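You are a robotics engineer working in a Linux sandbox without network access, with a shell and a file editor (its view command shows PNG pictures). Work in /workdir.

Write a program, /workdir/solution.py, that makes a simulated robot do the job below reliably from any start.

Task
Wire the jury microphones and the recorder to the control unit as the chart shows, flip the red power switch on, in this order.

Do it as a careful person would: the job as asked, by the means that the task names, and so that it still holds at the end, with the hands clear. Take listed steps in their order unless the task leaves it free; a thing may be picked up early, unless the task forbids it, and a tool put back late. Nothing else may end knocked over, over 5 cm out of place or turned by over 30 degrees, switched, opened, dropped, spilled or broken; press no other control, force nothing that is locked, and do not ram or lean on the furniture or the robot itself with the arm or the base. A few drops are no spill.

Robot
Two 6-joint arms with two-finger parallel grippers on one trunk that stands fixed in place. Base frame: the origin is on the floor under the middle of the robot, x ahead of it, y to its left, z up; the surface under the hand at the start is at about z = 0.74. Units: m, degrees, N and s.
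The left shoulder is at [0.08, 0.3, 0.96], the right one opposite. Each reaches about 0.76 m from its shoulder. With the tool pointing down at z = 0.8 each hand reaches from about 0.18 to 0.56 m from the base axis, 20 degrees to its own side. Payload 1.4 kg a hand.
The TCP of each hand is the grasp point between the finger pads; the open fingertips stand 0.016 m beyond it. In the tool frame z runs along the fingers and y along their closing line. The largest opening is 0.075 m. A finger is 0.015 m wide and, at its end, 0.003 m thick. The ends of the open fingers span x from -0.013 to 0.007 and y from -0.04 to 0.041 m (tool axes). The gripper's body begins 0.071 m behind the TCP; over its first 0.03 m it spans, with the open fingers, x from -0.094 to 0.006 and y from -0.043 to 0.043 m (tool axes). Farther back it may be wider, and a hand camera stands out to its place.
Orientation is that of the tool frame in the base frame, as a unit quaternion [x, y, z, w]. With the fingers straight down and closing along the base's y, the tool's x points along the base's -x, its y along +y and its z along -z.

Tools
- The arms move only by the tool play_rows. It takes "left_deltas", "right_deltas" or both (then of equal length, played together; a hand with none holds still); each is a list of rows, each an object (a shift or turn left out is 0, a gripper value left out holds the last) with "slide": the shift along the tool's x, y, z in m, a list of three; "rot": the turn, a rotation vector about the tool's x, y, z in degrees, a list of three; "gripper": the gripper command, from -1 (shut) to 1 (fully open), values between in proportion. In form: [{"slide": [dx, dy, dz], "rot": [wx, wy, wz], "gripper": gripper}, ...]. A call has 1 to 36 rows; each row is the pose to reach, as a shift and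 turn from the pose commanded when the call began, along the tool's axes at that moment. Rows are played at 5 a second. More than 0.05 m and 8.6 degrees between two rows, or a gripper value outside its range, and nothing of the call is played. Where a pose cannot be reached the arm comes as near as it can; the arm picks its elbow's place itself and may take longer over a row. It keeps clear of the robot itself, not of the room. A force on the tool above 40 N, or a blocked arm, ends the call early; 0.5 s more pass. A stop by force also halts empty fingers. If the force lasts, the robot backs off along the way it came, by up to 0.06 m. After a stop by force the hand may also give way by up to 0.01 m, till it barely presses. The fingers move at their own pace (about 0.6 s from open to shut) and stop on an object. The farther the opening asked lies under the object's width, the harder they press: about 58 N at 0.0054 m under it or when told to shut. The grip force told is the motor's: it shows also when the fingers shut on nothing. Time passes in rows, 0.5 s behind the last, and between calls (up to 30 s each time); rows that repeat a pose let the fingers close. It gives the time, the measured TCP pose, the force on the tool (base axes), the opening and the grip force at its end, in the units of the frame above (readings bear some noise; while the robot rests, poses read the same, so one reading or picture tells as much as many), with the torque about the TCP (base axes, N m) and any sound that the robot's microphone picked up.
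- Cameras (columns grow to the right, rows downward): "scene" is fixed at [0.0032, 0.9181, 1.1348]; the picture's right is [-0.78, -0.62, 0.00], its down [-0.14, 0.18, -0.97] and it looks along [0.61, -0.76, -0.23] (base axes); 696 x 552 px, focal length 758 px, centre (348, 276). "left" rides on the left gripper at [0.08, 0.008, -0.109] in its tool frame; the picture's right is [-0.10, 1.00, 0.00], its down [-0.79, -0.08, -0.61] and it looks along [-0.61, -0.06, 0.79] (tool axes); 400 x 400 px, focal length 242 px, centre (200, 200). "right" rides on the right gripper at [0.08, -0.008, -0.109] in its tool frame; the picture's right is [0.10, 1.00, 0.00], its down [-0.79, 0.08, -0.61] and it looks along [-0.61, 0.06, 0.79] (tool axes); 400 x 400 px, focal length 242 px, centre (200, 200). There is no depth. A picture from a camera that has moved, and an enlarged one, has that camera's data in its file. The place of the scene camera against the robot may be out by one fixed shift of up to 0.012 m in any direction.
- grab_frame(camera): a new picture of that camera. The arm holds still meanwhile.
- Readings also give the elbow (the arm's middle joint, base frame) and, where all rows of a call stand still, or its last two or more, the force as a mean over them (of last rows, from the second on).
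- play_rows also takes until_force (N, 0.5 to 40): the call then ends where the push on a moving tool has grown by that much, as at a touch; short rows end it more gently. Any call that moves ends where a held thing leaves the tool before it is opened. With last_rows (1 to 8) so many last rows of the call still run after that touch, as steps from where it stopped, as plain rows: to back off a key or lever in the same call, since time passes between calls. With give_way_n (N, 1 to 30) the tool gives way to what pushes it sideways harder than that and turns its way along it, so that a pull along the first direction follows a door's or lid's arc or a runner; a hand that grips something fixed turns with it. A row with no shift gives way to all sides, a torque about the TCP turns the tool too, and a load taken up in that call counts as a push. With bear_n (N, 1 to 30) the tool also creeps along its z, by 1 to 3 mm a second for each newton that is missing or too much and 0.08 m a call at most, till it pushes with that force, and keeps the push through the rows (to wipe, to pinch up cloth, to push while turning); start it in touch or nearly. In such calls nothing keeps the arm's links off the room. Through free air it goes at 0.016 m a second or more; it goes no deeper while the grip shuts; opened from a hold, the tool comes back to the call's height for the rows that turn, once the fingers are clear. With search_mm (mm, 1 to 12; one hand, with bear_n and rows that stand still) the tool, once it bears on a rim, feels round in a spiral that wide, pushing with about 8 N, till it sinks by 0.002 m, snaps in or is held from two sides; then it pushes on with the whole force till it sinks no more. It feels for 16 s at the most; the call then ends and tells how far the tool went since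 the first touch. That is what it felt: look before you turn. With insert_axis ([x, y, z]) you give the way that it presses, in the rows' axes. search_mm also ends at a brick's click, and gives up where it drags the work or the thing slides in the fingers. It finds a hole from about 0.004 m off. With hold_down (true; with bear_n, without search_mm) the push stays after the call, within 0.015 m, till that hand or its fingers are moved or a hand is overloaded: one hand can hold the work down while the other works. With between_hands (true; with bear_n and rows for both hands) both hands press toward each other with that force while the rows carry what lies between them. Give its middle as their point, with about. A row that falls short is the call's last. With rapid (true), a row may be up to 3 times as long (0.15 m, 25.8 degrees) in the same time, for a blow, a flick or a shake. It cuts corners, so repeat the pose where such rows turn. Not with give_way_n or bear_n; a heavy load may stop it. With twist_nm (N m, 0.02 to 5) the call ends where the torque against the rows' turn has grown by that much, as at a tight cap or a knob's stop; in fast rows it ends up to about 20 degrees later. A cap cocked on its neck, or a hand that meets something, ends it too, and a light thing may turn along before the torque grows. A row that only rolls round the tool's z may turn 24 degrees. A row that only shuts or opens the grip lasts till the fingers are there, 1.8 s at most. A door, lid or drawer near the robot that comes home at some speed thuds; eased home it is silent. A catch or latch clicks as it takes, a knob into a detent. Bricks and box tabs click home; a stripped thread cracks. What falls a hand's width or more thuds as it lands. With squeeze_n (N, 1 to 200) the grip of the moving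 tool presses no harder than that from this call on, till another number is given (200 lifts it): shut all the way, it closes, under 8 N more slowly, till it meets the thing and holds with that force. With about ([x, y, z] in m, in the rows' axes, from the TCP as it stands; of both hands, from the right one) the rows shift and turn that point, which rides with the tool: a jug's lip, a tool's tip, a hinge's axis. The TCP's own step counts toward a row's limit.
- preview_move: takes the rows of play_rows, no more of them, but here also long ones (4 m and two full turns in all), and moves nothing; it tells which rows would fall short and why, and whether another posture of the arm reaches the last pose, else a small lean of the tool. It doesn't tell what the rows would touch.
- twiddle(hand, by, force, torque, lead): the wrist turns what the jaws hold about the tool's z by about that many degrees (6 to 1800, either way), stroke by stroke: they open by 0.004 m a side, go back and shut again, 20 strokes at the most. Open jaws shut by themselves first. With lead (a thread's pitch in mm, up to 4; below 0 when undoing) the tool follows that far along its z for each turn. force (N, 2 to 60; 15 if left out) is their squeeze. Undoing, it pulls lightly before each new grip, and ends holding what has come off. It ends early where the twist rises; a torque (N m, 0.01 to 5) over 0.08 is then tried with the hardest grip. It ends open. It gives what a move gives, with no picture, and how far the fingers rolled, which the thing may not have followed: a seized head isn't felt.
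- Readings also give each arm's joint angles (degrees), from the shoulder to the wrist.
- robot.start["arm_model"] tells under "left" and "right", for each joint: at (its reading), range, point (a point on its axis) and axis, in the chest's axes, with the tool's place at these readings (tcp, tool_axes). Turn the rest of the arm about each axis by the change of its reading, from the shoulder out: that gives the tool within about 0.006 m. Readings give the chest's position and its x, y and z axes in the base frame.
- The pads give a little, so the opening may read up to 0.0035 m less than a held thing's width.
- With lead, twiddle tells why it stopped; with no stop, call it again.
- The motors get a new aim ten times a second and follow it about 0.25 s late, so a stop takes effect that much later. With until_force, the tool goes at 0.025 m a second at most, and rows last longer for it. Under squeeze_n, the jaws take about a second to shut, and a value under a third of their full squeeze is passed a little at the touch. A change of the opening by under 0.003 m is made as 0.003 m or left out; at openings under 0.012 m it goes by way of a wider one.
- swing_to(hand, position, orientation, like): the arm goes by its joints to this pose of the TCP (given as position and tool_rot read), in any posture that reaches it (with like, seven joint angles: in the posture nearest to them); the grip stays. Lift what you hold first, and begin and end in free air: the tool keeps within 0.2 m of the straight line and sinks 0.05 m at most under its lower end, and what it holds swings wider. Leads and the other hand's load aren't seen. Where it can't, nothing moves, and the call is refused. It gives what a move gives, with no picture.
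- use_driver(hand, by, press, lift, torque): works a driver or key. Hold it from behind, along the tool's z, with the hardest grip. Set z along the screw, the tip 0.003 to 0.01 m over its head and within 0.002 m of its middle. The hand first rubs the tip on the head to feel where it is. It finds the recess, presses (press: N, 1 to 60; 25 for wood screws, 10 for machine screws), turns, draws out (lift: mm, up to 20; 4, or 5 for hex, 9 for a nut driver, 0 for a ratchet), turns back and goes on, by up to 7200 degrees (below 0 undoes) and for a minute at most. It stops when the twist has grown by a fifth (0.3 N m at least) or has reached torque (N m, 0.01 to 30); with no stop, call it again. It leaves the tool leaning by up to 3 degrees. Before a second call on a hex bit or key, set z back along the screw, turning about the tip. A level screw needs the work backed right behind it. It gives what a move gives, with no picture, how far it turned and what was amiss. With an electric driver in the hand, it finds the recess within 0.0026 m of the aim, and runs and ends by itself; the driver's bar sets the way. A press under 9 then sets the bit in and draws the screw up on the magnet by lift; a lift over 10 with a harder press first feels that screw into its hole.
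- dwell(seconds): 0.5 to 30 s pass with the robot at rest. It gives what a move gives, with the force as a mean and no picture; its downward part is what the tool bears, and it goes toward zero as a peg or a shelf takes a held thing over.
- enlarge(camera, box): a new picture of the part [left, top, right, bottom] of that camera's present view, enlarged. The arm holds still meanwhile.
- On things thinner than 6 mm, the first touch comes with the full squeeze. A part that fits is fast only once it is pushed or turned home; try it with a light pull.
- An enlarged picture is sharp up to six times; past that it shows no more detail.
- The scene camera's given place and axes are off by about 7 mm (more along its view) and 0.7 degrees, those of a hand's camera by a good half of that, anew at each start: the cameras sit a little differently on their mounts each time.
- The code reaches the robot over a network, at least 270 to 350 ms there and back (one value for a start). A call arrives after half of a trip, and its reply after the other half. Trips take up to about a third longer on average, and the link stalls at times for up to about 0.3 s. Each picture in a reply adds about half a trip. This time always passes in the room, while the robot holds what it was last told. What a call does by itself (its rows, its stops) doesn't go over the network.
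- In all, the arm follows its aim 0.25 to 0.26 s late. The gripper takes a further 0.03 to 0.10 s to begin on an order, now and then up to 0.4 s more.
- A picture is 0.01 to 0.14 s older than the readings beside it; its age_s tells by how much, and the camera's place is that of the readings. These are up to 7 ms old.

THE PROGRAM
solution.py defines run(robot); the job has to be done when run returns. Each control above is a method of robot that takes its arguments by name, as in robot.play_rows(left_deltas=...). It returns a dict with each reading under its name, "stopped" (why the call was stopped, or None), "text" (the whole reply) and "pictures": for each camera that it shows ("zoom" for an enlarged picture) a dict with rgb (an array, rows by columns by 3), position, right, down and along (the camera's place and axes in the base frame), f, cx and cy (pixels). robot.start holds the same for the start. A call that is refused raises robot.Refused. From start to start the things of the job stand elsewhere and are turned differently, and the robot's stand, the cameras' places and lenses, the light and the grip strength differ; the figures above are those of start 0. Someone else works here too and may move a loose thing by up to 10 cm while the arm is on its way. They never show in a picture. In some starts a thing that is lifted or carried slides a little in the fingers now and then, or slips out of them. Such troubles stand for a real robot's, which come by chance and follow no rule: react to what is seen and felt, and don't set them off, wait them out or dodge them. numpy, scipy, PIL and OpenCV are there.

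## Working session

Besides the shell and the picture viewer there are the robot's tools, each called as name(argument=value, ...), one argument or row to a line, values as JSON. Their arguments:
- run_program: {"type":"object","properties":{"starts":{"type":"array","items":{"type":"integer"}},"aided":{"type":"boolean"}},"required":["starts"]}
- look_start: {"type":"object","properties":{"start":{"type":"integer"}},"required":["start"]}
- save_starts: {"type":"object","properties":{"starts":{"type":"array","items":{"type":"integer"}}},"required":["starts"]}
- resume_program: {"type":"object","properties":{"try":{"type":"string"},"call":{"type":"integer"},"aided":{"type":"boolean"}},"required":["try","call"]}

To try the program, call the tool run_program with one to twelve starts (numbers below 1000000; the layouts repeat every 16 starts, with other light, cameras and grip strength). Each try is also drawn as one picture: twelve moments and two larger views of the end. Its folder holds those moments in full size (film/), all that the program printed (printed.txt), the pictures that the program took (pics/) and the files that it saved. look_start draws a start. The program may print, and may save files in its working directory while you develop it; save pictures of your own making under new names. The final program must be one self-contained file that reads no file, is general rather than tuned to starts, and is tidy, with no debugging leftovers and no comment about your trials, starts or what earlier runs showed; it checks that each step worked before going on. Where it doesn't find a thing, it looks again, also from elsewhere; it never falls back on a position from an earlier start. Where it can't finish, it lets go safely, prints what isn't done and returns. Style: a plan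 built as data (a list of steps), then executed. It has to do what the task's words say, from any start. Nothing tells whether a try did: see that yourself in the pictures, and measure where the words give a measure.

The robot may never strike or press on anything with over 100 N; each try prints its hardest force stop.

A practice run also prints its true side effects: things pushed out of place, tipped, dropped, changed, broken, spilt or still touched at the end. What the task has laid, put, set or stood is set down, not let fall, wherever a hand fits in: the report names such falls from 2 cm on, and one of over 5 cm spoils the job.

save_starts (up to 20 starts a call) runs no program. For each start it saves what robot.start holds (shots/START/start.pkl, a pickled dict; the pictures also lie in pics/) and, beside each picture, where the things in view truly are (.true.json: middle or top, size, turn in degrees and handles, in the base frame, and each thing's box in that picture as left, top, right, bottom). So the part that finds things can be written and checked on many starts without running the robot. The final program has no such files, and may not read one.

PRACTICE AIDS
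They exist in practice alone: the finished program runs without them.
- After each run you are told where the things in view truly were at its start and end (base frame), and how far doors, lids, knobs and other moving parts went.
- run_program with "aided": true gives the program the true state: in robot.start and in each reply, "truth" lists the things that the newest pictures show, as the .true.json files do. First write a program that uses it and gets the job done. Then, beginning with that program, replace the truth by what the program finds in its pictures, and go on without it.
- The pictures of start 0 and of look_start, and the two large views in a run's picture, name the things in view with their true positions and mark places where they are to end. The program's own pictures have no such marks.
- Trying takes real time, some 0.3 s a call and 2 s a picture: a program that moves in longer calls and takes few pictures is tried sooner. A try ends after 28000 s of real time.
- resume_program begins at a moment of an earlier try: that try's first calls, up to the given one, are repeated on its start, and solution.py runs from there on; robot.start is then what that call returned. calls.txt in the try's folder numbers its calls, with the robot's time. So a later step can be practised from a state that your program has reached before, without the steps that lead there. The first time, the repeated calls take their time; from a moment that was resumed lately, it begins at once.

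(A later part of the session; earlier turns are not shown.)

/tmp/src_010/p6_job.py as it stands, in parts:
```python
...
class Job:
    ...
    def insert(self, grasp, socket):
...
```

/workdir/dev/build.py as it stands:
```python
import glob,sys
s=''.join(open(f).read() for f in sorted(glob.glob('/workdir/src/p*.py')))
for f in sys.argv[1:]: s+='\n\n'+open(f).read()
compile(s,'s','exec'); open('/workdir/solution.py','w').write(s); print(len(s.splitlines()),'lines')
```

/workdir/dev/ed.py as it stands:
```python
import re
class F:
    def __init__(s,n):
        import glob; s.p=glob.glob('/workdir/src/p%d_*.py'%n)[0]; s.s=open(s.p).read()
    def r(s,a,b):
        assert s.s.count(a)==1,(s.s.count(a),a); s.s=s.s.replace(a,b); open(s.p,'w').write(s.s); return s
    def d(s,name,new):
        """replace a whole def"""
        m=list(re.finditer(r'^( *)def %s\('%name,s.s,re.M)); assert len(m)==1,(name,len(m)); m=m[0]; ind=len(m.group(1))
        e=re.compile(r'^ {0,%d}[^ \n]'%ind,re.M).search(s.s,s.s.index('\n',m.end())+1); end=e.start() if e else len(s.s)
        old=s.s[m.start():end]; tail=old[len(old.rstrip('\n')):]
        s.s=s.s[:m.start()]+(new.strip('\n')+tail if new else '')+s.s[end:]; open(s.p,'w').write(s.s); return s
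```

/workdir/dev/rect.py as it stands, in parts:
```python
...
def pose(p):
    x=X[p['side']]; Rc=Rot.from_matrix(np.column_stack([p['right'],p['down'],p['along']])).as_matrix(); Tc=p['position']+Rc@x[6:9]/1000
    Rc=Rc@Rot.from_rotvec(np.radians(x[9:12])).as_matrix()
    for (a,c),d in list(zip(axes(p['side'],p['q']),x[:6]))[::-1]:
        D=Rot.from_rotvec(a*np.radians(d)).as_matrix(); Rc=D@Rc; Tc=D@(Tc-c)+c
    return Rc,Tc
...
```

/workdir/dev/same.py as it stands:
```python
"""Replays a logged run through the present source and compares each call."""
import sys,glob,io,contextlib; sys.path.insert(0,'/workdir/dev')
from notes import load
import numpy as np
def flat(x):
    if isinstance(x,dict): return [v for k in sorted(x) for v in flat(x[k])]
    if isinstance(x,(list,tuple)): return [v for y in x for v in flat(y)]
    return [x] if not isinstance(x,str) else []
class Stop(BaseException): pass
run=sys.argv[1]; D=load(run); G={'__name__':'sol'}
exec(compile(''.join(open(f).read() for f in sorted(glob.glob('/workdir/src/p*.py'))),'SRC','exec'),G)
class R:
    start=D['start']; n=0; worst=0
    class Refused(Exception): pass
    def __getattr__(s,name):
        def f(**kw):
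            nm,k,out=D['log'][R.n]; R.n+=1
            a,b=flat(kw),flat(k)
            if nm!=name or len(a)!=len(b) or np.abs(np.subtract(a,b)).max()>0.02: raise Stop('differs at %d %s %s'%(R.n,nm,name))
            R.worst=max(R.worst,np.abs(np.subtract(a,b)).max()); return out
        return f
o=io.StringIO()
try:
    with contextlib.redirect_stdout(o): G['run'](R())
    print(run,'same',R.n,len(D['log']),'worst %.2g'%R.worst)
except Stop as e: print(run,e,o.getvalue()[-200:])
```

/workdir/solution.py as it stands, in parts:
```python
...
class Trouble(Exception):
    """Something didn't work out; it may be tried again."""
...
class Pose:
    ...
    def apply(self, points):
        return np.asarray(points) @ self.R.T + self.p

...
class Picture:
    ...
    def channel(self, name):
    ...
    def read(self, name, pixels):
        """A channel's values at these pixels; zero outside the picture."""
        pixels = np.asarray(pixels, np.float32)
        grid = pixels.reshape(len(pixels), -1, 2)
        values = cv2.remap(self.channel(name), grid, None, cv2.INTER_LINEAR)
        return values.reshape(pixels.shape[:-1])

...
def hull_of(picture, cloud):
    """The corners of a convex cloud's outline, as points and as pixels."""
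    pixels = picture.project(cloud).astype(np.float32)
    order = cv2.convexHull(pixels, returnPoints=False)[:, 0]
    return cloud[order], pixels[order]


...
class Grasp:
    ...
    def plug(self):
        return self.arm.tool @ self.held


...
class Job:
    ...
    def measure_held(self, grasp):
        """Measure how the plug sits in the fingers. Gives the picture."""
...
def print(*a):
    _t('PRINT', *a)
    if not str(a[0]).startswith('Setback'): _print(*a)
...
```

```bash
cd /workdir && cat > /tmp/e2.py <<'E'
import sys; sys.path.insert(0,'/workdir/dev')
from ed import F
g=F(5)
g.r('''        self.metal = np.array(''','''        self.other_colour = "red" if colour == "blue" else "blue"
        self.metal = np.array(''')
g.r('''picture.read("is red" if plug.kind.colour == "blue" else "is blue", pixels)''','''picture.read("is " + plug.kind.other_colour, pixels)''')
g.r('''def slide_outline(''','''def is_hooked(picture, kind, pose):
    """Whether a cable of the other colour lies over this plug."""
    body = np.zeros(picture.rgb.shape[:2], np.uint8)
    cv2.fillConvexPoly(body, np.round(hull_of(picture, pose.apply(kind.body))[1]).astype(np.int32), 1)
    return (picture.channel("is " + kind.other_colour) * body).sum() > 0.03 * body.sum()


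def slide_outline(''')
j=F(7)
j.r('''        picture = self.measure_held(grasp)
        if abs(grasp.plug''','''        picture = self.measure_held(grasp)
        if is_hooked(picture, grasp.kind, picture.tool @ grasp.held):
            raise Trouble("another cable is caught between the fingers")
        if abs(grasp.plug''')
F(8).r('except (Trouble, job.robot.Refused) as trouble:','except (Trouble, job.robot.Refused, np.linalg.LinAlgError) as trouble:')
E
python /tmp/e2.py; export OMP_NUM_THREADS=1 OPENBLAS_NUM_THREADS=1; (for s in 75 76 115 84; do python dev/same.py 27:$s & done; wait)
python dev/build.py; python - <<'E'
import ast,re,collections
s=open('/workdir/solution.py').read(); t=ast.parse(s)
names=collections.Counter(re.findall(r'[A-Za-z_]\w*',s))
for n in ast.walk(t):
    if isinstance(n,(ast.FunctionDef,ast.ClassDef)) and names[n.name]<2 and not n.name.startswith('__'): print('unused def',n.name)
    if isinstance(n,ast.FunctionDef):
        used={m.id for m in ast.walk(n) if isinstance(m,ast.Name) and isinstance(m.ctx,ast.Load)}
        for a in n.args.args+n.args.kwonlyargs:
            if a.arg not in used and a.arg!='self': print('unused arg',n.name,a.arg)
        for m in ast.walk(n):
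            if isinstance(m,ast.Name) and isinstance(m.ctx,ast.Store) and m.id not in used and m.id!='_': print('unused local',n.name,m.id)
    if isinstance(n,ast.Attribute) and isinstance(n.ctx,ast.Store) and len(re.findall(r'\.%s\b'%n.attr,s))<2: print('unused attr',n.attr)
for n in t.body:
    if isinstance(n,ast.Assign):
        for m in ast.walk(n.targets[0]):
            if isinstance(m,ast.Name) and names[m.id]<2: print('unused const',m.id)
    if isinstance(n,(ast.Import,ast.ImportFrom)):
        for a in n.names:
            if names[a.asname or a.name]<2: print('unused import',a.name)
print(re.findall(r'.*(?:open\(|pickle|truth|start \d|trial|debug).*',s))
E
```

```text
27:76 same 471 471 worst 0
27:75 differs at 463 play_rows play_rows ack while trying to join control MICS to microphone 1 IN: the left arm was stopped on its way
Setback while trying to join control MICS to microphone 1 IN: another cable is caught between the fingers

27:115 same 556 556 worst 0
27:84 same 522 522 worst 0
2166 lines
unused local find_boxes found
unused local find_boxes found
['    def in_open(self, points):', '        shown = picture.read("free", pixels) * (1 - other) * in_open(points)']
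```

```bash
cd /workdir && rm -rf /tmp/src_028 && cp -r src /tmp/src_028 && cp solution.py /tmp/solution_028.py && tail -32 solution.py
```

```text
    Step("find the microphones", Job.find_boxes, ("right", MICROPHONES)),
    Step("measure from the right", Job.measure_boxes, ("right", MICROPHONES[::-1])),
    Step("measure from the left", Job.measure_boxes, ("left", ["recorder", "control", "microphone 1"])),
    *[Step(f"join {' '.join(left)} to {' '.join(right)}", Job.connect, (colour, left, right), tries=20)
      for colour, left, right in LEADS],
    Step("check the wiring", Job.check_wiring, tries=12),
    Step("flip the power switch on", Job.switch_on, tries=6),
]
LAST = Step("take the hands away", Job.park)


def carry_out(job, step):
    """Do a step; after each setback, let go and try again. Gives whether it was done."""
    job.start_afresh()
    for _ in range(step.tries):
        try:
            step.action(job, *step.arguments)
            return True
        except (Trouble, job.robot.Refused, np.linalg.LinAlgError) as trouble:
            print(f"Setback while trying to {step.title}: {trouble}")
            job.setbacks += 1
            job.let_go()
    return False


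def run(robot):
    job = Job(robot)
    for number, step in enumerate(PLAN):
        if not carry_out(job, step):
            print("Not done: " + "; ".join(step.title for step in PLAN[number:]))
            break
    carry_out(job, LAST)
```

run_program(
  starts=[128,129,130,131,132,133,134,135],
)

```text
start 128: the program ran to its end; ended at 825 s after 484 calls; force stops 0; side effects: none; picture: runs/028_start128/film.png
truly, at the start (base frame, m): blue lead middle [0.485, 0.389, 0.743]; blue plug middle [0.444, 0.28, 0.747], turned 158.0 degrees; blue plug middle [0.494, 0.26, 0.747], turned 158.0 degrees; blue lead middle [0.488, -0.098, 0.743]; blue plug middle [0.418, 0.005, 0.747], turned 22.0 degrees; blue plug middle [0.468, 0.025, 0.747], turned 22.0 degrees; blue lead middle [0.412, -0.253, 0.743]; blue plug middle [0.362, -0.138, 0.747], turned 11.0 degrees; blue plug middle [0.415, -0.128, 0.747], turned 11.0 degrees; red lead middle [0.395, 0.327, 0.743]; red plug middle [0.372, 0.198, 0.747], turned 177.0 degrees; red plug middle [0.426, 0.195, 0.747], turned 177.0 degrees; red power switch middle [0.571, 0.22, 0.807], slid to 0.0 (shut 0.0, open 0.014); right jury microphone middle [0.657, -0.305, 0.863], turned -90.0 degrees; recorder middle [0.581, 0.403, 0.769], turned -85.0 degrees; control unit middle [0.596, 0.214, 0.769], turned -87.0 degrees
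truly, at the end (base frame, m): blue lead middle [0.412, 0.085, 0.752]; blue plug middle [0.532, 0.052, 0.766], turned -91.0 degrees; blue plug middle [0.525, 0.164, 0.766], turned -89.0 degrees; blue lead middle [0.411, -0.064, 0.753]; blue plug middle [0.532, -0.012, 0.766], turned -89.0 degrees; blue plug middle [0.531, -0.11, 0.766], turned -91.0 degrees; blue lead middle [0.41, -0.222, 0.753]; blue plug middle [0.53, -0.174, 0.766], turned -91.0 degrees; blue plug middle [0.532, -0.273, 0.766], turned -90.0 degrees; red lead middle [0.423, 0.304, 0.751]; red plug middle [0.533, 0.265, 0.766], turned -89.0 degrees; red plug middle [0.539, 0.41, 0.766], turned -89.0 degrees; red power switch middle [0.574, 0.209, 0.807], slid to 0.014 (shut 0.0, open 0.014); recorder middle [0.605, 0.41, 0.769], turned -90.0 degrees; right jury microphone middle [0.657, -0.305, 0.863], turned -90.0 degrees; control unit middle [0.599, 0.216, 0.769], turned -89.0 degrees
truly, parts that move: red power switch slides from 0 (shut) to 14 (open) mm: 0 at the start, 0 to 14 on the way, 14 at the end

start 129: the program ran to its end; ended at 815 s after 503 calls; force stops 0; side effects: none; picture: runs/028_start129/film.png
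truly, at the start (base frame, m): blue lead middle [0.449, 0.268, 0.745]; blue plug middle [0.403, 0.163, 0.747], turned 154.0 degrees; blue plug middle [0.452, 0.139, 0.747], turned 154.0 degrees; blue lead middle [0.291, -0.155, 0.743]; blue plug middle [0.296, -0.03, 0.747], turned -14.0 degrees; blue plug middle [0.348, -0.043, 0.747], turned -14.0 degrees; blue lead middle [0.447, -0.217, 0.743]; blue plug middle [0.398, -0.107, 0.747], turned 20.0 degrees; blue plug middle [0.449, -0.088, 0.747], turned 20.0 degrees; red lead middle [0.405, 0.218, 0.743]; red plug middle [0.346, 0.098, 0.747], turned 165.0 degrees; red plug middle [0.398, 0.084, 0.747], turned 165.0 degrees; red power switch middle [0.53, 0.167, 0.807], slid to 0.0 (shut 0.0, open 0.014); right jury microphone middle [0.587, -0.349, 0.863], turned -93.0 degrees; recorder middle [0.543, 0.347, 0.769], turned -81.0 degrees; middle jury microphone middle [0.601, -0.188, 0.863], turned -88.0 degrees
truly, at the end (base frame, m): blue lead middle [0.365, 0.065, 0.752]; blue plug middle [0.482, -0.003, 0.766], turned -91.0 degrees; blue plug middle [0.481, 0.111, 0.766], turned -92.0 degrees; blue lead middle [0.36, -0.116, 0.752]; blue plug middle [0.481, -0.067, 0.766], turned -89.0 degrees; blue plug middle [0.481, -0.157, 0.766], turned -88.0 degrees; blue lead middle [0.361, -0.244, 0.752]; blue plug middle [0.482, -0.22, 0.766], turned -91.0 degrees; blue plug middle [0.477, -0.309, 0.766], turned -93.0 degrees; red lead middle [0.412, 0.221, 0.761]; red plug middle [0.49, 0.21, 0.766], turned -90.0 degrees; red plug middle [0.489, 0.354, 0.766], turned -89.0 degrees; red power switch middle [0.53, 0.153, 0.807], slid to 0.014 (shut 0.0, open 0.014); recorder middle [0.555, 0.355, 0.769], turned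 -90.0 degrees; right jury microphone middle [0.6, -0.351, 0.863], turned -95.0 degrees; middle jury microphone middle [0.607, -0.188, 0.863], turned -90.0 degrees
truly, parts that move: red power switch slides from 0 (shut) to 14 (open) mm: 0 at the start, 0 to 14 on the way, 14 at the end
Setback while trying to join control MICS to microphone 1 IN: the left arm was stopped on its way

start 130: the program ran to its end; ended at 726 s after 453 calls; force stops 0; side effects: none; picture: runs/028_start130/film.png
truly, at the start (base frame, m): blue lead middle [0.486, 0.217, 0.743]; blue plug middle [0.465, 0.097, 0.747], turned -179.0 degrees; blue plug middle [0.517, 0.093, 0.747], turned -173.0 degrees; blue lead middle [0.484, -0.165, 0.743]; blue plug middle [0.449, -0.046, 0.747], turned 7.0 degrees; blue plug middle [0.503, -0.041, 0.747], turned 3.0 degrees; blue lead middle [0.404, -0.233, 0.743]; blue plug middle [0.349, -0.119, 0.747], turned 18.0 degrees; blue plug middle [0.402, -0.11, 0.747], turned 14.0 degrees; red lead middle [0.383, 0.181, 0.743]; red plug middle [0.337, 0.057, 0.747], turned 169.0 degrees; red plug middle [0.39, 0.047, 0.747], turned 174.0 degrees; red power switch middle [0.58, 0.167, 0.807], slid to 0.0 (shut 0.0, open 0.014); recorder middle [0.583, 0.337, 0.769], turned -96.0 degrees; right jury microphone middle [0.638, -0.361, 0.863], turned -90.0 degrees; middle jury microphone middle [0.652, -0.207, 0.863], turned -89.0 degrees
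truly, at the end (base frame, m): blue lead middle [0.412, 0.049, 0.753]; blue plug middle [0.532, -0.011, 0.766], turned -92.0 degrees; blue plug middle [0.532, 0.11, 0.766], turned -90.0 degrees; blue lead middle [0.411, -0.127, 0.752]; blue plug middle [0.532, -0.076, 0.766], turned -90.0 degrees; blue plug middle [0.532, -0.176, 0.765], turned -89.0 degrees; blue lead middle [0.41, -0.282, 0.753]; blue plug middle [0.532, -0.239, 0.766], turned -90.0 degrees; blue plug middle [0.53, -0.324, 0.766], turned -92.0 degrees; red lead middle [0.411, 0.272, 0.753]; red plug middle [0.54, 0.21, 0.766], turned -90.0 degrees; red plug middle [0.539, 0.332, 0.766], turned -90.0 degrees; red power switch middle [0.58, 0.153, 0.807], slid to 0.014 (shut 0.0, open 0.014); recorder middle [0.604, 0.332, 0.769], turned -90.0 degrees; right jury microphone middle [0.654, -0.362, 0.863], turned -93.0 degrees; middle jury microphone middle [0.657, -0.207, 0.863], turned -90.0 degrees
truly, parts that move: red power switch slides from 0 (shut) to 14 (open) mm: 0 at the start, 0 to 14 on the way, 14 at the end

start 131: the program ran to its end; ended at 1170 s after 693 calls; force stops 0; side effects: none; picture: runs/028_start131/film.png
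truly, at the start (base frame, m): blue lead middle [0.521, 0.045, 0.743]; blue plug middle [0.448, -0.056, 0.747], turned 157.0 degrees; blue plug middle [0.497, -0.078, 0.747], turned 157.0 degrees; blue lead middle [0.475, -0.39, 0.743]; blue plug middle [0.439, -0.27, 0.747], turned 4.0 degrees; blue plug middle [0.493, -0.266, 0.747], turned 4.0 degrees; blue lead middle [0.443, -0.304, 0.744]; blue plug middle [0.386, -0.193, 0.747], turned 15.0 degrees; blue plug middle [0.438, -0.178, 0.747], turned 16.0 degrees; red lead middle [0.349, 0.245, 0.743]; red plug middle [0.335, 0.112, 0.747], turned -174.0 degrees; red plug middle [0.389, 0.117, 0.747], turned -174.0 degrees; red power switch middle [0.571, 0.067, 0.808], slid to 0.0 (shut 0.0, open 0.014); middle jury microphone middle [0.656, -0.295, 0.863], turned -91.0 degrees; recorder middle [0.6, 0.228, 0.769], turned -90.0 degrees; right jury microphone middle [0.655, -0.439, 0.863], turned -90.0 degrees
truly, at the end (base frame, m): blue lead middle [0.521, 0.021, 0.749]; blue plug middle [0.532, -0.097, 0.766], turned -89.0 degrees; blue plug middle [0.532, 0.009, 0.768], turned -88.0 degrees; blue lead middle [0.413, -0.346, 0.753]; blue plug middle [0.532, -0.326, 0.766], turned -91.0 degrees; blue plug middle [0.531, -0.405, 0.766], turned -91.0 degrees; blue lead middle [0.418, -0.242, 0.754]; blue plug middle [0.532, -0.161, 0.766], turned -88.0 degrees; blue plug middle [0.531, -0.263, 0.766], turned -90.0 degrees; red lead middle [0.411, 0.169, 0.753]; red plug middle [0.54, 0.11, 0.767], turned -90.0 degrees; red plug middle [0.539, 0.228, 0.766], turned -90.0 degrees; red power switch middle [0.581, 0.053, 0.808], slid to 0.014 (shut 0.0, open 0.014); right jury microphone middle [0.656, -0.439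, 0.863], turned -91.0 degrees; middle jury microphone middle [0.657, -0.295, 0.863], turned -90.0 degrees; recorder middle [0.605, 0.228, 0.769], turned -90.0 degrees
truly, parts that move: red power switch slides from 0 (shut) to 14 (open) mm: 0 at the start, 0 to 14 on the way, 14 at the end
Setback while trying to join control MICS to microphone 1 IN: the plug doesn't go in

start 132: the program ran to its end; ended at 921 s after 518 calls; force stops 0; side effects: none; picture: runs/028_start132/film.png
truly, at the start (base frame, m): blue lead middle [0.489, 0.31, 0.743]; blue plug middle [0.444, 0.193, 0.747], turned 171.0 degrees; blue plug middle [0.497, 0.185, 0.747], turned 171.0 degrees; blue lead middle [0.467, -0.072, 0.745]; blue plug middle [0.379, 0.013, 0.747], turned 39.0 degrees; blue plug middle [0.421, 0.046, 0.747], turned 39.0 degrees; blue lead middle [0.447, -0.209, 0.743]; blue plug middle [0.416, -0.089, 0.747], turned 2.0 degrees; blue plug middle [0.47, -0.086, 0.747], turned 2.0 degrees; red lead middle [0.347, 0.297, 0.743]; red plug middle [0.327, 0.165, 0.747], turned -177.0 degrees; red plug middle [0.381, 0.168, 0.747], turned -177.0 degrees; red power switch middle [0.572, 0.224, 0.807], slid to 0.0 (shut 0.0, open 0.014); right jury microphone middle [0.636, -0.301, 0.863], turned -86.0 degrees; control unit middle [0.597, 0.218, 0.769], turned -87.0 degrees; recorder middle [0.605, 0.39, 0.769], turned -90.0 degrees
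truly, at the end (base frame, m): blue lead middle [0.409, 0.099, 0.752]; blue plug middle [0.532, 0.047, 0.766], turned -90.0 degrees; blue plug middle [0.527, 0.163, 0.766], turned -85.0 degrees; blue lead middle [0.43, -0.114, 0.753]; blue plug middle [0.532, -0.018, 0.766], turned -88.0 degrees; blue plug middle [0.532, -0.113, 0.765], turned -88.0 degrees; blue lead middle [0.426, -0.179, 0.755]; blue plug middle [0.532, -0.176, 0.766], turned -91.0 degrees; blue plug middle [0.531, -0.271, 0.766], turned -92.0 degrees; red lead middle [0.407, 0.328, 0.753]; red plug middle [0.53, 0.264, 0.766], turned -87.0 degrees; red plug middle [0.54, 0.39, 0.766], turned -90.0 degrees; red power switch middle [0.574, 0.209, 0.807], slid to 0.014 (shut 0.0, open 0.014); right jury microphone middle [0.657, -0.303, 0.863], turned -90.0 degrees; recorder middle [0.605, 0.39, 0.769], turned -90.0 degrees; control unit middle [0.598, 0.218, 0.769], turned -86.0 degrees
truly, parts that move: red power switch slides from 0 (shut) to 14 (open) mm: 0 at the start, 0 to 14 on the way, 14 at the end
Setback while trying to join microphone 1 OUT to microphone 2 IN: the fingers closed to 0.0 mm
Setback while trying to join microphone 1 OUT to microphone 2 IN: the cable is caught

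start 133: the program ran to its end; ended at 726 s after 457 calls; force stops 0; side effects: none; picture: runs/028_start133/film.png
truly, at the start (base frame, m): blue lead middle [0.411, 0.179, 0.743]; blue plug middle [0.388, 0.056, 0.747], turned -178.0 degrees; blue plug middle [0.442, 0.058, 0.747], turned -178.0 degrees; blue lead middle [0.25, -0.185, 0.737]; blue plug middle [0.294, -0.07, 0.747], turned -36.0 degrees; blue plug middle [0.338, -0.102, 0.747], turned -36.0 degrees; blue lead middle [0.339, -0.306, 0.743]; blue plug middle [0.304, -0.186, 0.747], turned 4.0 degrees; blue plug middle [0.357, -0.182, 0.747], turned 4.0 degrees; red lead middle [0.405, 0.048, 0.745]; red plug middle [0.403, -0.054, 0.747], turned 158.0 degrees; red plug middle [0.453, -0.075, 0.747], turned 158.0 degrees; red power switch middle [0.509, 0.116, 0.807], slid to 0.0 (shut 0.0, open 0.014); recorder middle [0.532, 0.274, 0.769], turned -94.0 degrees; middle jury microphone middle [0.602, -0.243, 0.863], turned -90.0 degrees; right jury microphone middle [0.598, -0.399, 0.863], turned -98.0 degrees
truly, at the end (base frame, m): blue lead middle [0.36, -0.001, 0.753]; blue plug middle [0.481, -0.052, 0.766], turned -92.0 degrees; blue plug middle [0.479, 0.054, 0.766], turned -89.0 degrees; blue lead middle [0.362, -0.173, 0.759]; blue plug middle [0.482, -0.118, 0.766], turned -88.0 degrees; blue plug middle [0.481, -0.212, 0.766], turned -88.0 degrees; blue lead middle [0.358, -0.308, 0.752]; blue plug middle [0.481, -0.275, 0.766], turned -91.0 degrees; blue plug middle [0.478, -0.35, 0.766], turned -96.0 degrees; red lead middle [0.377, 0.167, 0.753]; red plug middle [0.489, 0.271, 0.766], turned -91.0 degrees; red power switch middle [0.526, 0.099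, 0.807], slid to 0.014 (shut 0.0, open 0.014); right jury microphone middle [0.598, -0.399, 0.863], turned -98.0 degrees; recorder middle [0.554, 0.27, 0.769], turned -91.0 degrees; middle jury microphone middle [0.607, -0.243, 0.863], turned -90.0 degrees; control unit middle [0.551, 0.108, 0.769], turned -87.0 degrees
truly, parts that move: red power switch slides from 0 (shut) to 14 (open) mm: 0 at the start, 0 to 14 on the way, 14 at the end

start 134: the program ran to its end; ended at 823 s after 507 calls; force stops 0; side effects: none; picture: runs/028_start134/film.png
truly, at the start (base frame, m): blue lead middle [0.442, 0.277, 0.746]; blue plug middle [0.438, 0.157, 0.747], turned -168.0 degrees; blue plug middle [0.481, 0.156, 0.747], turned -172.0 degrees; blue lead middle [0.472, -0.255, 0.743]; blue plug middle [0.449, -0.132, 0.747], turned -2.0 degrees; blue plug middle [0.502, -0.133, 0.747], turned -1.0 degrees; blue lead middle [0.404, -0.138, 0.743]; blue plug middle [0.396, -0.014, 0.747], turned -8.0 degrees; blue plug middle [0.449, -0.021, 0.747], turned -10.0 degrees; red lead middle [0.439, 0.205, 0.743]; red plug middle [0.394, 0.081, 0.747], turned 178.0 degrees; red plug middle [0.447, 0.071, 0.747], turned 168.0 degrees; red power switch middle [0.573, 0.158, 0.807], slid to 0.0 (shut 0.0, open 0.014); recorder middle [0.586, 0.322, 0.769], turned -95.0 degrees; right jury microphone middle [0.651, -0.351, 0.863], turned -94.0 degrees; middle jury microphone middle [0.652, -0.186, 0.863], turned -89.0 degrees
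truly, at the end (base frame, m): blue lead middle [0.431, 0.096, 0.754]; blue plug middle [0.531, -0.004, 0.765], turned -93.0 degrees; blue plug middle [0.524, 0.105, 0.766], turned -94.0 degrees; blue lead middle [0.41, -0.263, 0.752]; blue plug middle [0.532, -0.22, 0.766], turned -90.0 degrees; blue plug middle [0.53, -0.309, 0.765], turned -94.0 degrees; blue lead middle [0.41, -0.113, 0.752]; blue plug middle [0.531, -0.069, 0.766], turned -90.0 degrees; blue plug middle [0.531, -0.156, 0.766], turned -89.0 degrees; red lead middle [0.45, 0.205, 0.762]; red plug middle [0.536, 0.204, 0.766], turned -92.0 degrees; red plug middle [0.538, 0.323, 0.766], turned -92.0 degrees; red power switch middle [0.574, 0.145, 0.807], slid to 0.014 (shut 0.0, open 0.014); recorder middle [0.603, 0.319, 0.769], turned -93.0 degrees; right jury microphone middle [0.652, -0.351, 0.863], turned -95.0 degrees; middle jury microphone middle [0.657, -0.187, 0.863], turned -90.0 degrees
truly, parts that move: red power switch slides from 0 (shut) to 14 (open) mm: 0 at the start, 0 to 14 on the way, 14 at the end

start 135: the program ran to its end; ended at 720 s after 447 calls; force stops 1, the hardest at 40 N; side effects: none; picture: runs/028_start135/film.png
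truly, at the start (base frame, m): blue lead middle [0.395, 0.129, 0.743]; blue plug middle [0.393, 0.0, 0.747], turned -157.0 degrees; blue plug middle [0.442, 0.02, 0.747], turned -157.0 degrees; blue lead middle [0.45, -0.203, 0.743]; blue plug middle [0.383, -0.098, 0.747], turned 20.0 degrees; blue plug middle [0.433, -0.079, 0.747], turned 20.0 degrees; blue lead middle [0.308, -0.334, 0.743]; blue plug middle [0.296, -0.209, 0.747], turned -7.0 degrees; blue plug middle [0.349, -0.215, 0.747], turned -7.0 degrees; red lead middle [0.329, 0.217, 0.743]; red plug middle [0.31, 0.084, 0.747], turned -177.0 degrees; red plug middle [0.364, 0.088, 0.747], turned -177.0 degrees; red power switch middle [0.53, 0.117, 0.807], slid to 0.0 (shut 0.0, open 0.014); recorder middle [0.537, 0.287, 0.769], turned -99.0 degrees; middle jury microphone middle [0.601, -0.257, 0.863], turned -91.0 degrees; right jury microphone middle [0.607, -0.42, 0.863], turned -90.0 degrees
truly, at the end (base frame, m): blue lead middle [0.362, 0.016, 0.752]; blue plug middle [0.482, -0.055, 0.766], turned -89.0 degrees; blue plug middle [0.48, 0.06, 0.766], turned -90.0 degrees; blue lead middle [0.45, -0.224, 0.75]; blue plug middle [0.481, -0.12, 0.766], turned -89.0 degrees; blue plug middle [0.481, -0.224, 0.767], turned -92.0 degrees; blue lead middle [0.36, -0.337, 0.753]; blue plug middle [0.48, -0.288, 0.767], turned -90.0 degrees; blue plug middle [0.482, -0.388, 0.766], turned -92.0 degrees; red lead middle [0.359, 0.226, 0.753]; red plug middle [0.489, 0.16, 0.766], turned -90.0 degrees; red plug middle [0.486, 0.285, 0.766], turned -93.0 degrees; red power switch middle [0.53, 0.103, 0.807], slid to 0.014 (shut 0.0, open 0.014); recorder middle [0.552, 0.281, 0.769], turned -93.0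 degrees; right jury microphone middle [0.607, -0.42, 0.863], turned -90.0 degrees; middle jury microphone middle [0.607, -0.257, 0.863], turned -91.0 degrees
truly, parts that move: red power switch slides from 0 (shut) to 14 (open) mm: 0 at the start, 0 to 14 on the way, 14 at the end
```

View /workdir/runs/028_start133/film.png

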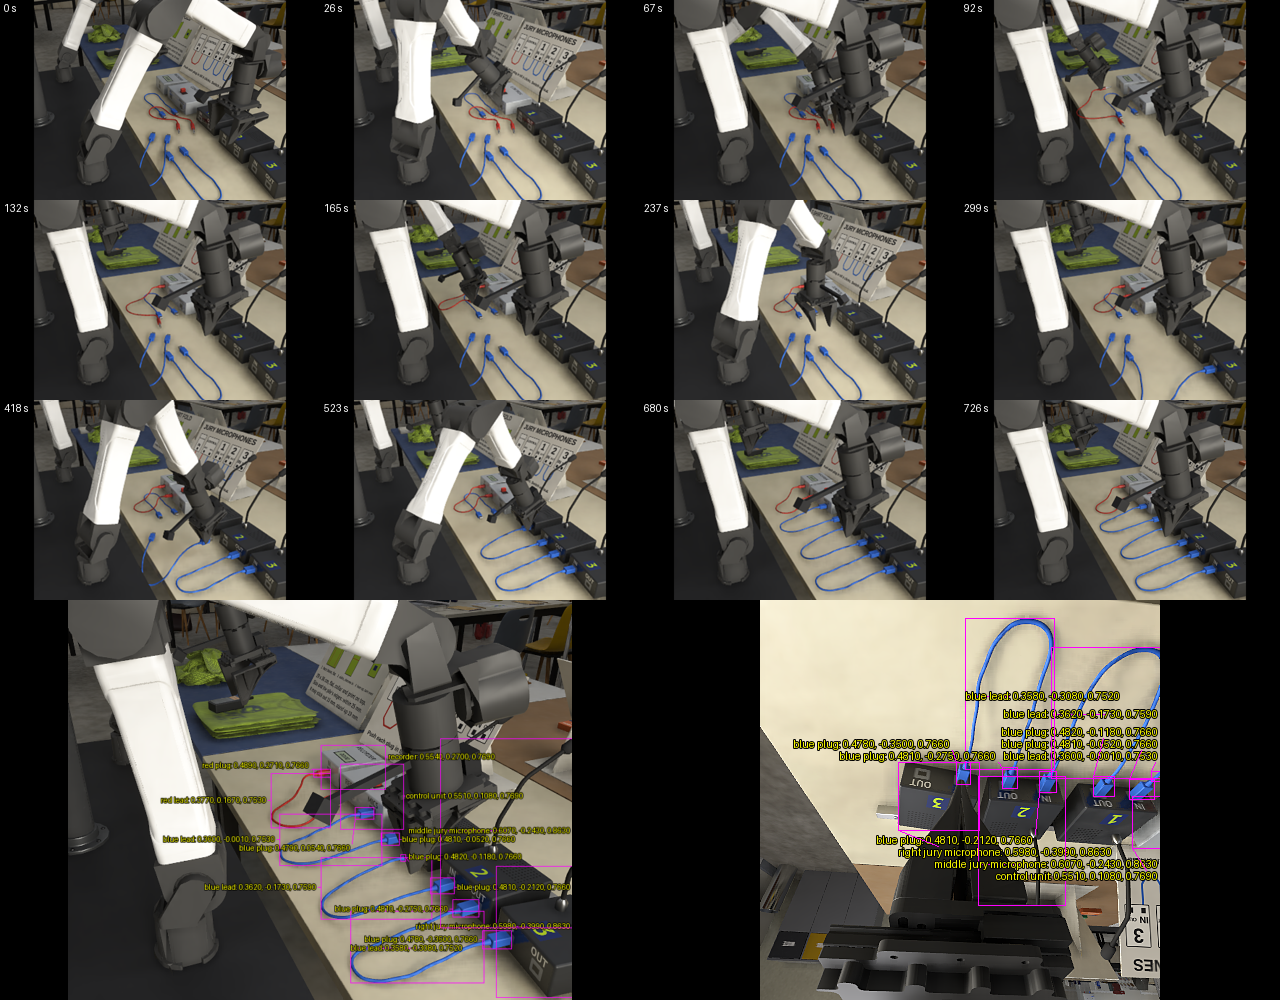

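```bash
cd /workdir && ls runs/028_start135 runs/028_start135/film; ls runs/028_start135/pics | wc -l; grep -n -i "stop\|force" runs/028_start135/calls.txt | head; head -3 runs/028_start135/calls.txt | cut -c1-300
```

```text
runs/028_start135:
calls.txt
film
film.png
pics
printed.txt
solution.py

runs/028_start135/film:
00_0s.png
01_27s.png
02_72s.png
03_96s.png
04_121s.png
05_172s.png
06_216s.png
07_305s.png
08_379s.png
09_473s.png
10_650s.png
11_720s.png
226
1 1.9 s play_rows
2 2.3 s enlarge
3 5.3 s play_rows
```

```bash
cd /workdir && ls runs/028_start133/pics | grep png | tail -14 | tr '\n' ' '; ls runs/028_start135/pics | grep png | tr '\n' ' ' | cut -c1-2500; python - <<'E'
import glob
from PIL import Image
fs=sorted(glob.glob('/workdir/runs/028_start133/pics/*.png'))[-10:]
W=Image.new('RGB',(1600,640))
for k,f in enumerate(fs): W.paste(Image.open(f).convert('RGB').resize((320,320)),(k%5*320,k//5*320))
W.save('/workdir/dev/t.png')
E
awk '{d=$2-p; p=$2; if ($4!="enlarge") printf "%s:%.1f ", $1, d; else printf "%s:E ", $1}' runs/028_start135/calls.txt | fold -w 220
```

```text
435_zoom.png 439_zoom.png 444_zoom.png 446_zoom.png 477_zoom.png 478_zoom.png 481_zoom.png 482_zoom.png 484_zoom.png 485_zoom.png 488_zoom.png 489_zoom.png 491_zoom.png 506_zoom.png 000_left.png 000_right.png 000_scene.png 002_zoom.png 005_zoom.png 006_zoom.png 010_zoom.png 012_zoom.png 013_zoom.png 016_zoom.png 017_zoom.png 019_zoom.png 020_zoom.png 023_zoom.png 024_zoom.png 026_zoom.png 027_zoom.png 031_zoom.png 032_zoom.png 035_zoom.png 036_zoom.png 038_zoom.png 039_zoom.png 042_zoom.png 043_zoom.png 047_zoom.png 048_zoom.png 052_zoom.png 054_zoom.png 059_zoom.png 070_zoom.png 073_zoom.png 104_zoom.png 105_zoom.png 108_zoom.png 110_zoom.png 114_zoom.png 116_zoom.png 121_zoom.png 128_zoom.png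 130_zoom.png 158_zoom.png 159_zoom.png 161_zoom.png 162_zoom.png 166_zoom.png 167_zoom.png 170_zoom.png 172_zoom.png 176_zoom.png 185_zoom.png 187_zoom.png 211_zoom.png 212_zoom.png 214_zoom.png 215_zoom.png 218_zoom.png 219_zoom.png 223_zoom.png 225_zoom.png 229_zoom.png 237_zoom.png 239_zoom.png 265_zoom.png 266_zoom.png 268_zoom.png 269_zoom.png 273_zoom.png 274_zoom.png 277_zoom.png 279_zoom.png 284_zoom.png 292_zoom.png 294_zoom.png 319_zoom.png 320_zoom.png 323_zoom.png 324_zoom.png 328_zoom.png 330_zoom.png 334_zoom.png 341_zoom.png 343_zoom.png 374_zoom.png 375_zoom.png 377_zoom.png 378_zoom.png 381_zoom.png 382_zoom.png 385_zoom.png 387_zoom.png 391_zoom.png 397_zoom.png 399_zoom.png 422_zoom.png 423_zoom.png 427_zoom.png 428_zoom.png 431_zoom.png 433_zoom.png 437_zoom.png 443_zoom.png 445_zoom.png 467_zoom.png 468_zoom.png 471_zoom.png 472_zoom.png 475_zoom.png 476_zoom.png 479_zoom.png 480_zoom.png 482_zoom.png 495_zoom.png 
1:1.9 2:E 3:3.0 4:E 5:E 6:3.9 7:2.0 8:E 9:3.3 10:E 11:E 12:3.3 13:E 14:E 15:3.0 16:E 17:E 18:2.9 19:E 20:E 21:2.9 22:E 23:E 24:3.7 25:2.3 26:E 27:E 28:3.1 29:E 30:E 31:3.1 32:E 33:E 34:4.1 35:E 36:E 37:3.3 38:2.8 39:E 40
:E 41:3.6 42:4.5 43:E 44:2.8 45:E 46:2.0 47:1.6 48:1.9 49:E 50:1.8 51:1.7 52:1.6 53:1.7 54:1.6 55:1.7 56:1.6 57:1.6 58:E 59:1.9 60:E 61:1.5 62:1.3 63:1.2 64:1.2 65:1.3 66:1.2 67:1.3 68:1.2 69:1.5 70:1.4 71:1.4 72:1.3 73:
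1.4 74:1.4 75:1.5 76:1.2 77:1.3 78:2.4 79:2.4 80:2.1 81:1.2 82:1.8 83:2.5 84:3.4 85:E 86:E 87:3.2 88:2.8 89:E 90:E 91:3.4 92:4.0 93:E 94:2.7 95:E 96:2.0 97:1.7 98:1.8 99:E 100:1.9 101:2.1 102:2.2 103:2.3 104:1.8 105:E 10
6:2.0 107:E 108:1.5 109:1.2 110:1.3 111:1.2 112:1.3 113:1.2 114:1.3 115:1.2 116:1.3 117:1.4 118:1.4 119:1.4 120:1.5 121:1.2 122:1.4 123:2.7 124:2.5 125:2.4 126:2.0 127:1.3 128:2.6 129:2.5 130:2.2 131:E 132:E 133:3.1 134:
E 135:E 136:3.5 137:2.9 138:E 139:E 140:11.2 141:E 142:2.7 143:E 144:2.0 145:1.6 146:1.9 147:E 148:1.9 149:1.6 150:1.6 151:1.7 152:1.6 153:1.6 154:1.7 155:E 156:1.9 157:E 158:1.5 159:1.3 160:1.2 161:1.3 162:1.2 163:1.2 1
64:1.3 165:1.2 166:1.2 167:1.5 168:1.4 169:1.5 170:1.4 171:1.4 172:2.5 173:2.0 174:1.2 175:2.9 176:2.4 177:2.3 178:E 179:E 180:3.9 181:E 182:E 183:3.5 184:2.8 185:E 186:E 187:9.1 188:4.3 189:E 190:2.9 191:E 192:2.0 193:1
.6 194:1.9 195:E 196:1.9 197:1.6 198:1.7 199:1.7 200:1.6 201:1.4 202:E 203:1.9 204:E 205:1.5 206:1.3 207:1.2 208:1.2 209:1.3 210:1.2 211:1.2 212:1.3 213:1.2 214:1.3 215:1.2 216:1.4 217:1.5 218:1.4 219:1.2 220:1.5 221:2.4
 222:2.7 223:2.0 224:1.2 225:2.7 226:2.4 227:2.3 228:E 229:E 230:3.3 231:E 232:E 233:3.3 234:2.8 235:E 236:E 237:7.9 238:4.8 239:E 240:2.9 241:E 242:2.1 243:1.6 244:1.1 245:E 246:1.8 247:2.1 248:2.2 249:2.3 250:2.2 251:1
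.9 252:1.2 253:E 254:2.0 255:E 256:1.5 257:1.3 258:1.2 259:1.2 260:1.3 261:1.2 262:1.3 263:1.2 264:1.2 265:1.3 266:1.2 267:1.3 268:1.4 269:1.4 270:1.5 271:1.4 272:2.6 273:2.1 274:1.2 275:1.8 276:2.5 277:3.6 278:E 279:E 2
80:3.3 281:2.8 282:E 283:E 284:7.7 285:5.2 286:E 287:2.6 288:E 289:2.0 290:1.6 291:1.9 292:E 293:1.8 294:2.1 295:2.2 296:2.2 297:2.3 298:1.4 299:E 300:1.9 301:E 302:1.6 303:1.3 304:1.2 305:1.3 306:1.2 307:1.3 308:1.2 309
:1.2 310:1.3 311:1.2 312:1.2 313:1.3 314:1.2 315:1.2 316:1.3 317:1.2 318:1.4 319:1.5 320:1.4 321:1.5 322:1.4 323:1.4 324:2.7 325:1.8 326:1.3 327:1.8 328:2.5 329:2.2 330:E 331:E 332:3.2 333:E 334:E 335:3.2 336:2.8 337:E 3
38:E 339:4.8 340:E 341:2.7 342:E 343:2.0 344:1.7 345:1.8 346:E 347:1.9 348:2.0 349:2.2 350:2.3 351:1.4 352:E 353:1.9 354:E 355:1.5 356:1.3 357:1.2 358:1.3 359:1.2 360:1.2 361:1.3 362:1.2 363:1.2 364:1.3 365:1.2 366:1.5 3
67:1.2 368:1.5 369:1.4 370:2.6 371:1.9 372:1.2 373:2.3 374:2.4 375:3.8 376:E 377:E 378:3.5 379:2.8 380:E 381:E 382:3.4 383:4.6 384:E 385:2.4 386:E 387:2.1 388:1.6 389:1.9 390:E 391:1.9 392:1.6 393:1.6 394:1.7 395:1.2 396
:E 397:1.9 398:E 399:1.5 400:1.3 401:1.2 402:1.2 403:1.3 404:1.2 405:1.2 406:1.3 407:1.2 408:1.3 409:1.4 410:1.4 411:1.5 412:1.4 413:1.5 414:1.8 415:1.2 416:1.9 417:2.4 418:3.5 419:E 420:E 421:3.3 422:2.8 423:E 424:E 425
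:1.8 426:E 427:E 428:3.0 429:2.8 430:E 431:E 432:4.2 433:E 434:1.6 435:1.4 436:1.7 437:1.8 438:1.5 439:1.2 440:1.4 441:1.5 442:1.4 443:1.8 444:1.7 445:1.8 446:E 447:4.0 
```

View /workdir/dev/t.png

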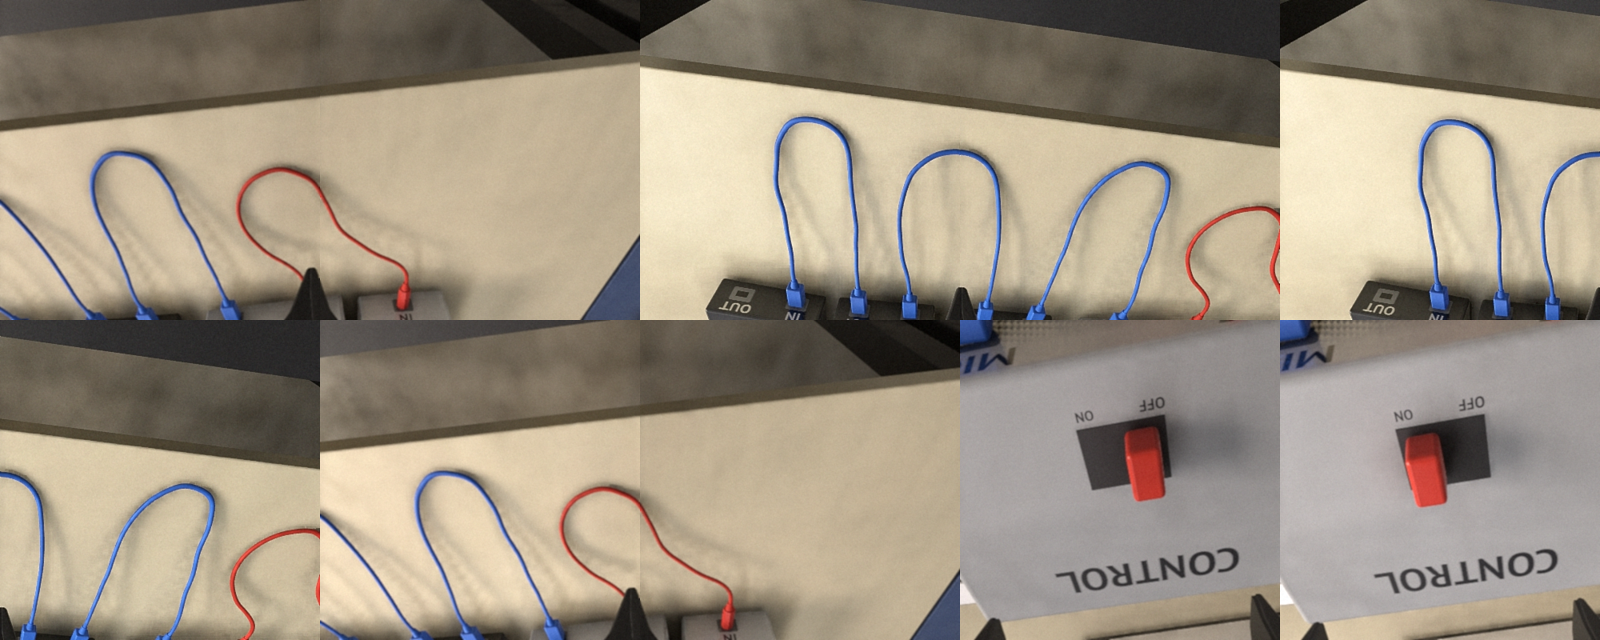

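```bash
cd /workdir && ls runs/028_start133/pics | grep png | sed -n 30,42p | tr '\n' ' '; python - <<'E'
import glob
from PIL import Image
fs=['/workdir/runs/028_start135/pics/%d_zoom.png'%k for k in (277,279,284,292)]
g=sorted(glob.glob('/workdir/runs/028_start133/pics/*.png'))
fs+=g[32:36]
print(fs)
W=Image.new('RGB',(1600,800))
for k,f in enumerate(fs): W.paste(Image.open(f).convert('RGB').resize((400,400)),(k%4*400,k//4*400))
W.save('/workdir/dev/t.png')
E
```

```text
076_zoom.png 108_zoom.png 109_zoom.png 113_zoom.png 114_zoom.png 118_zoom.png 120_zoom.png 125_zoom.png 134_zoom.png 136_zoom.png 166_zoom.png 167_zoom.png 170_zoom.png ['/workdir/runs/028_start135/pics/277_zoom.png', '/workdir/runs/028_start135/pics/279_zoom.png', '/workdir/runs/028_start135/pics/284_zoom.png', '/workdir/runs/028_start135/pics/292_zoom.png', '/workdir/runs/028_start133/pics/113_zoom.png', '/workdir/runs/028_start133/pics/114_zoom.png', '/workdir/runs/028_start133/pics/118_zoom.png', '/workdir/runs/028_start133/pics/120_zoom.png']
```

View /workdir/dev/t.png

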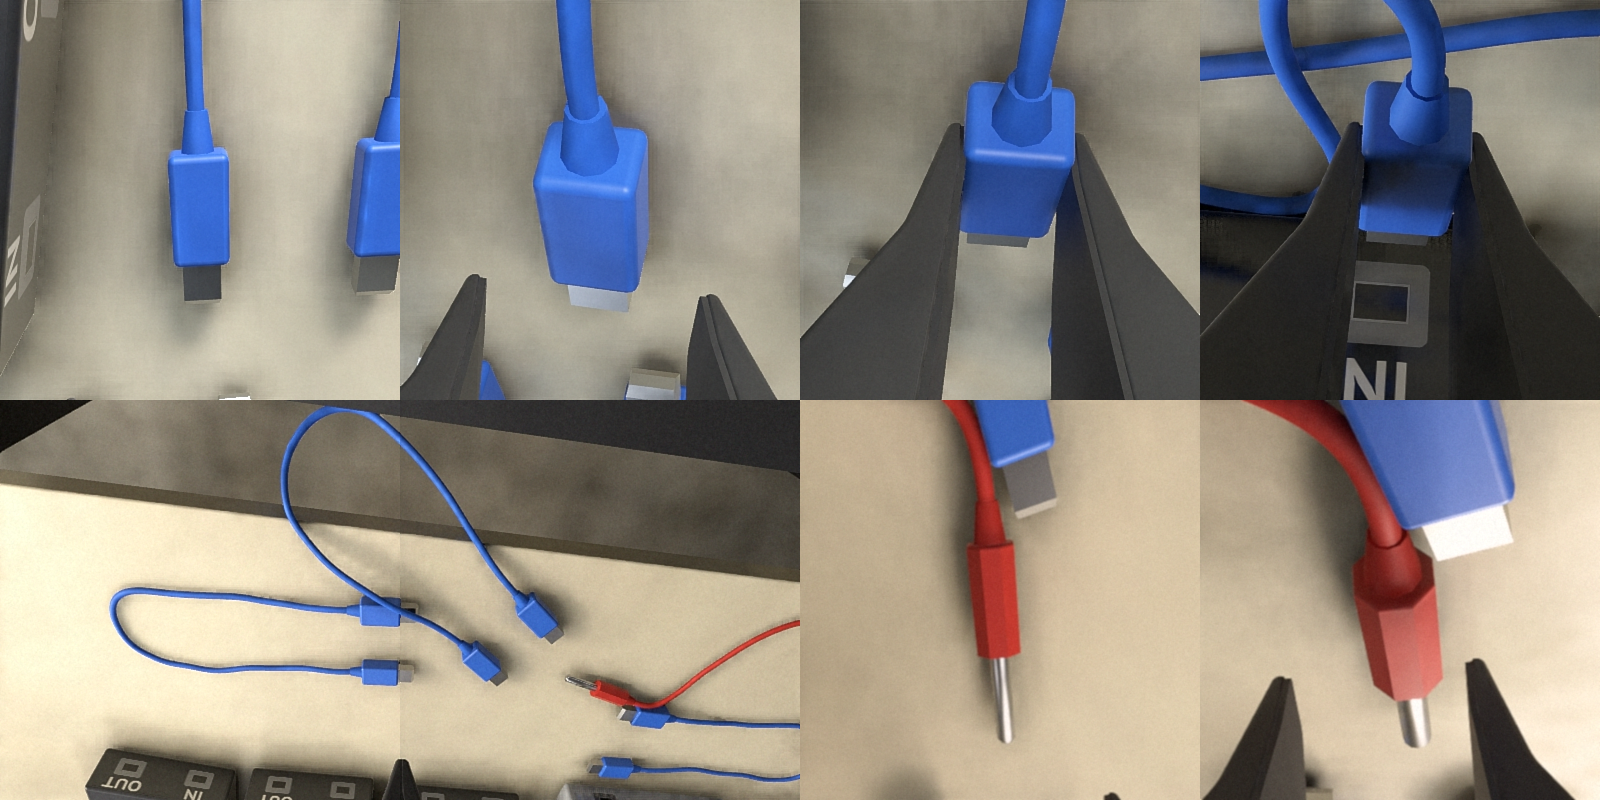

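```bash
cd /workdir && python - <<'E'
from PIL import Image
W=Image.new('RGB',(1000,500))
for k,n in enumerate((166,167)): W.paste(Image.open('/workdir/runs/028_start133/pics/%d_zoom.png'%n).convert('RGB').resize((500,500)),(k*500,0))
W.save('/workdir/dev/t.png')
E
```

```text
(no output)
```

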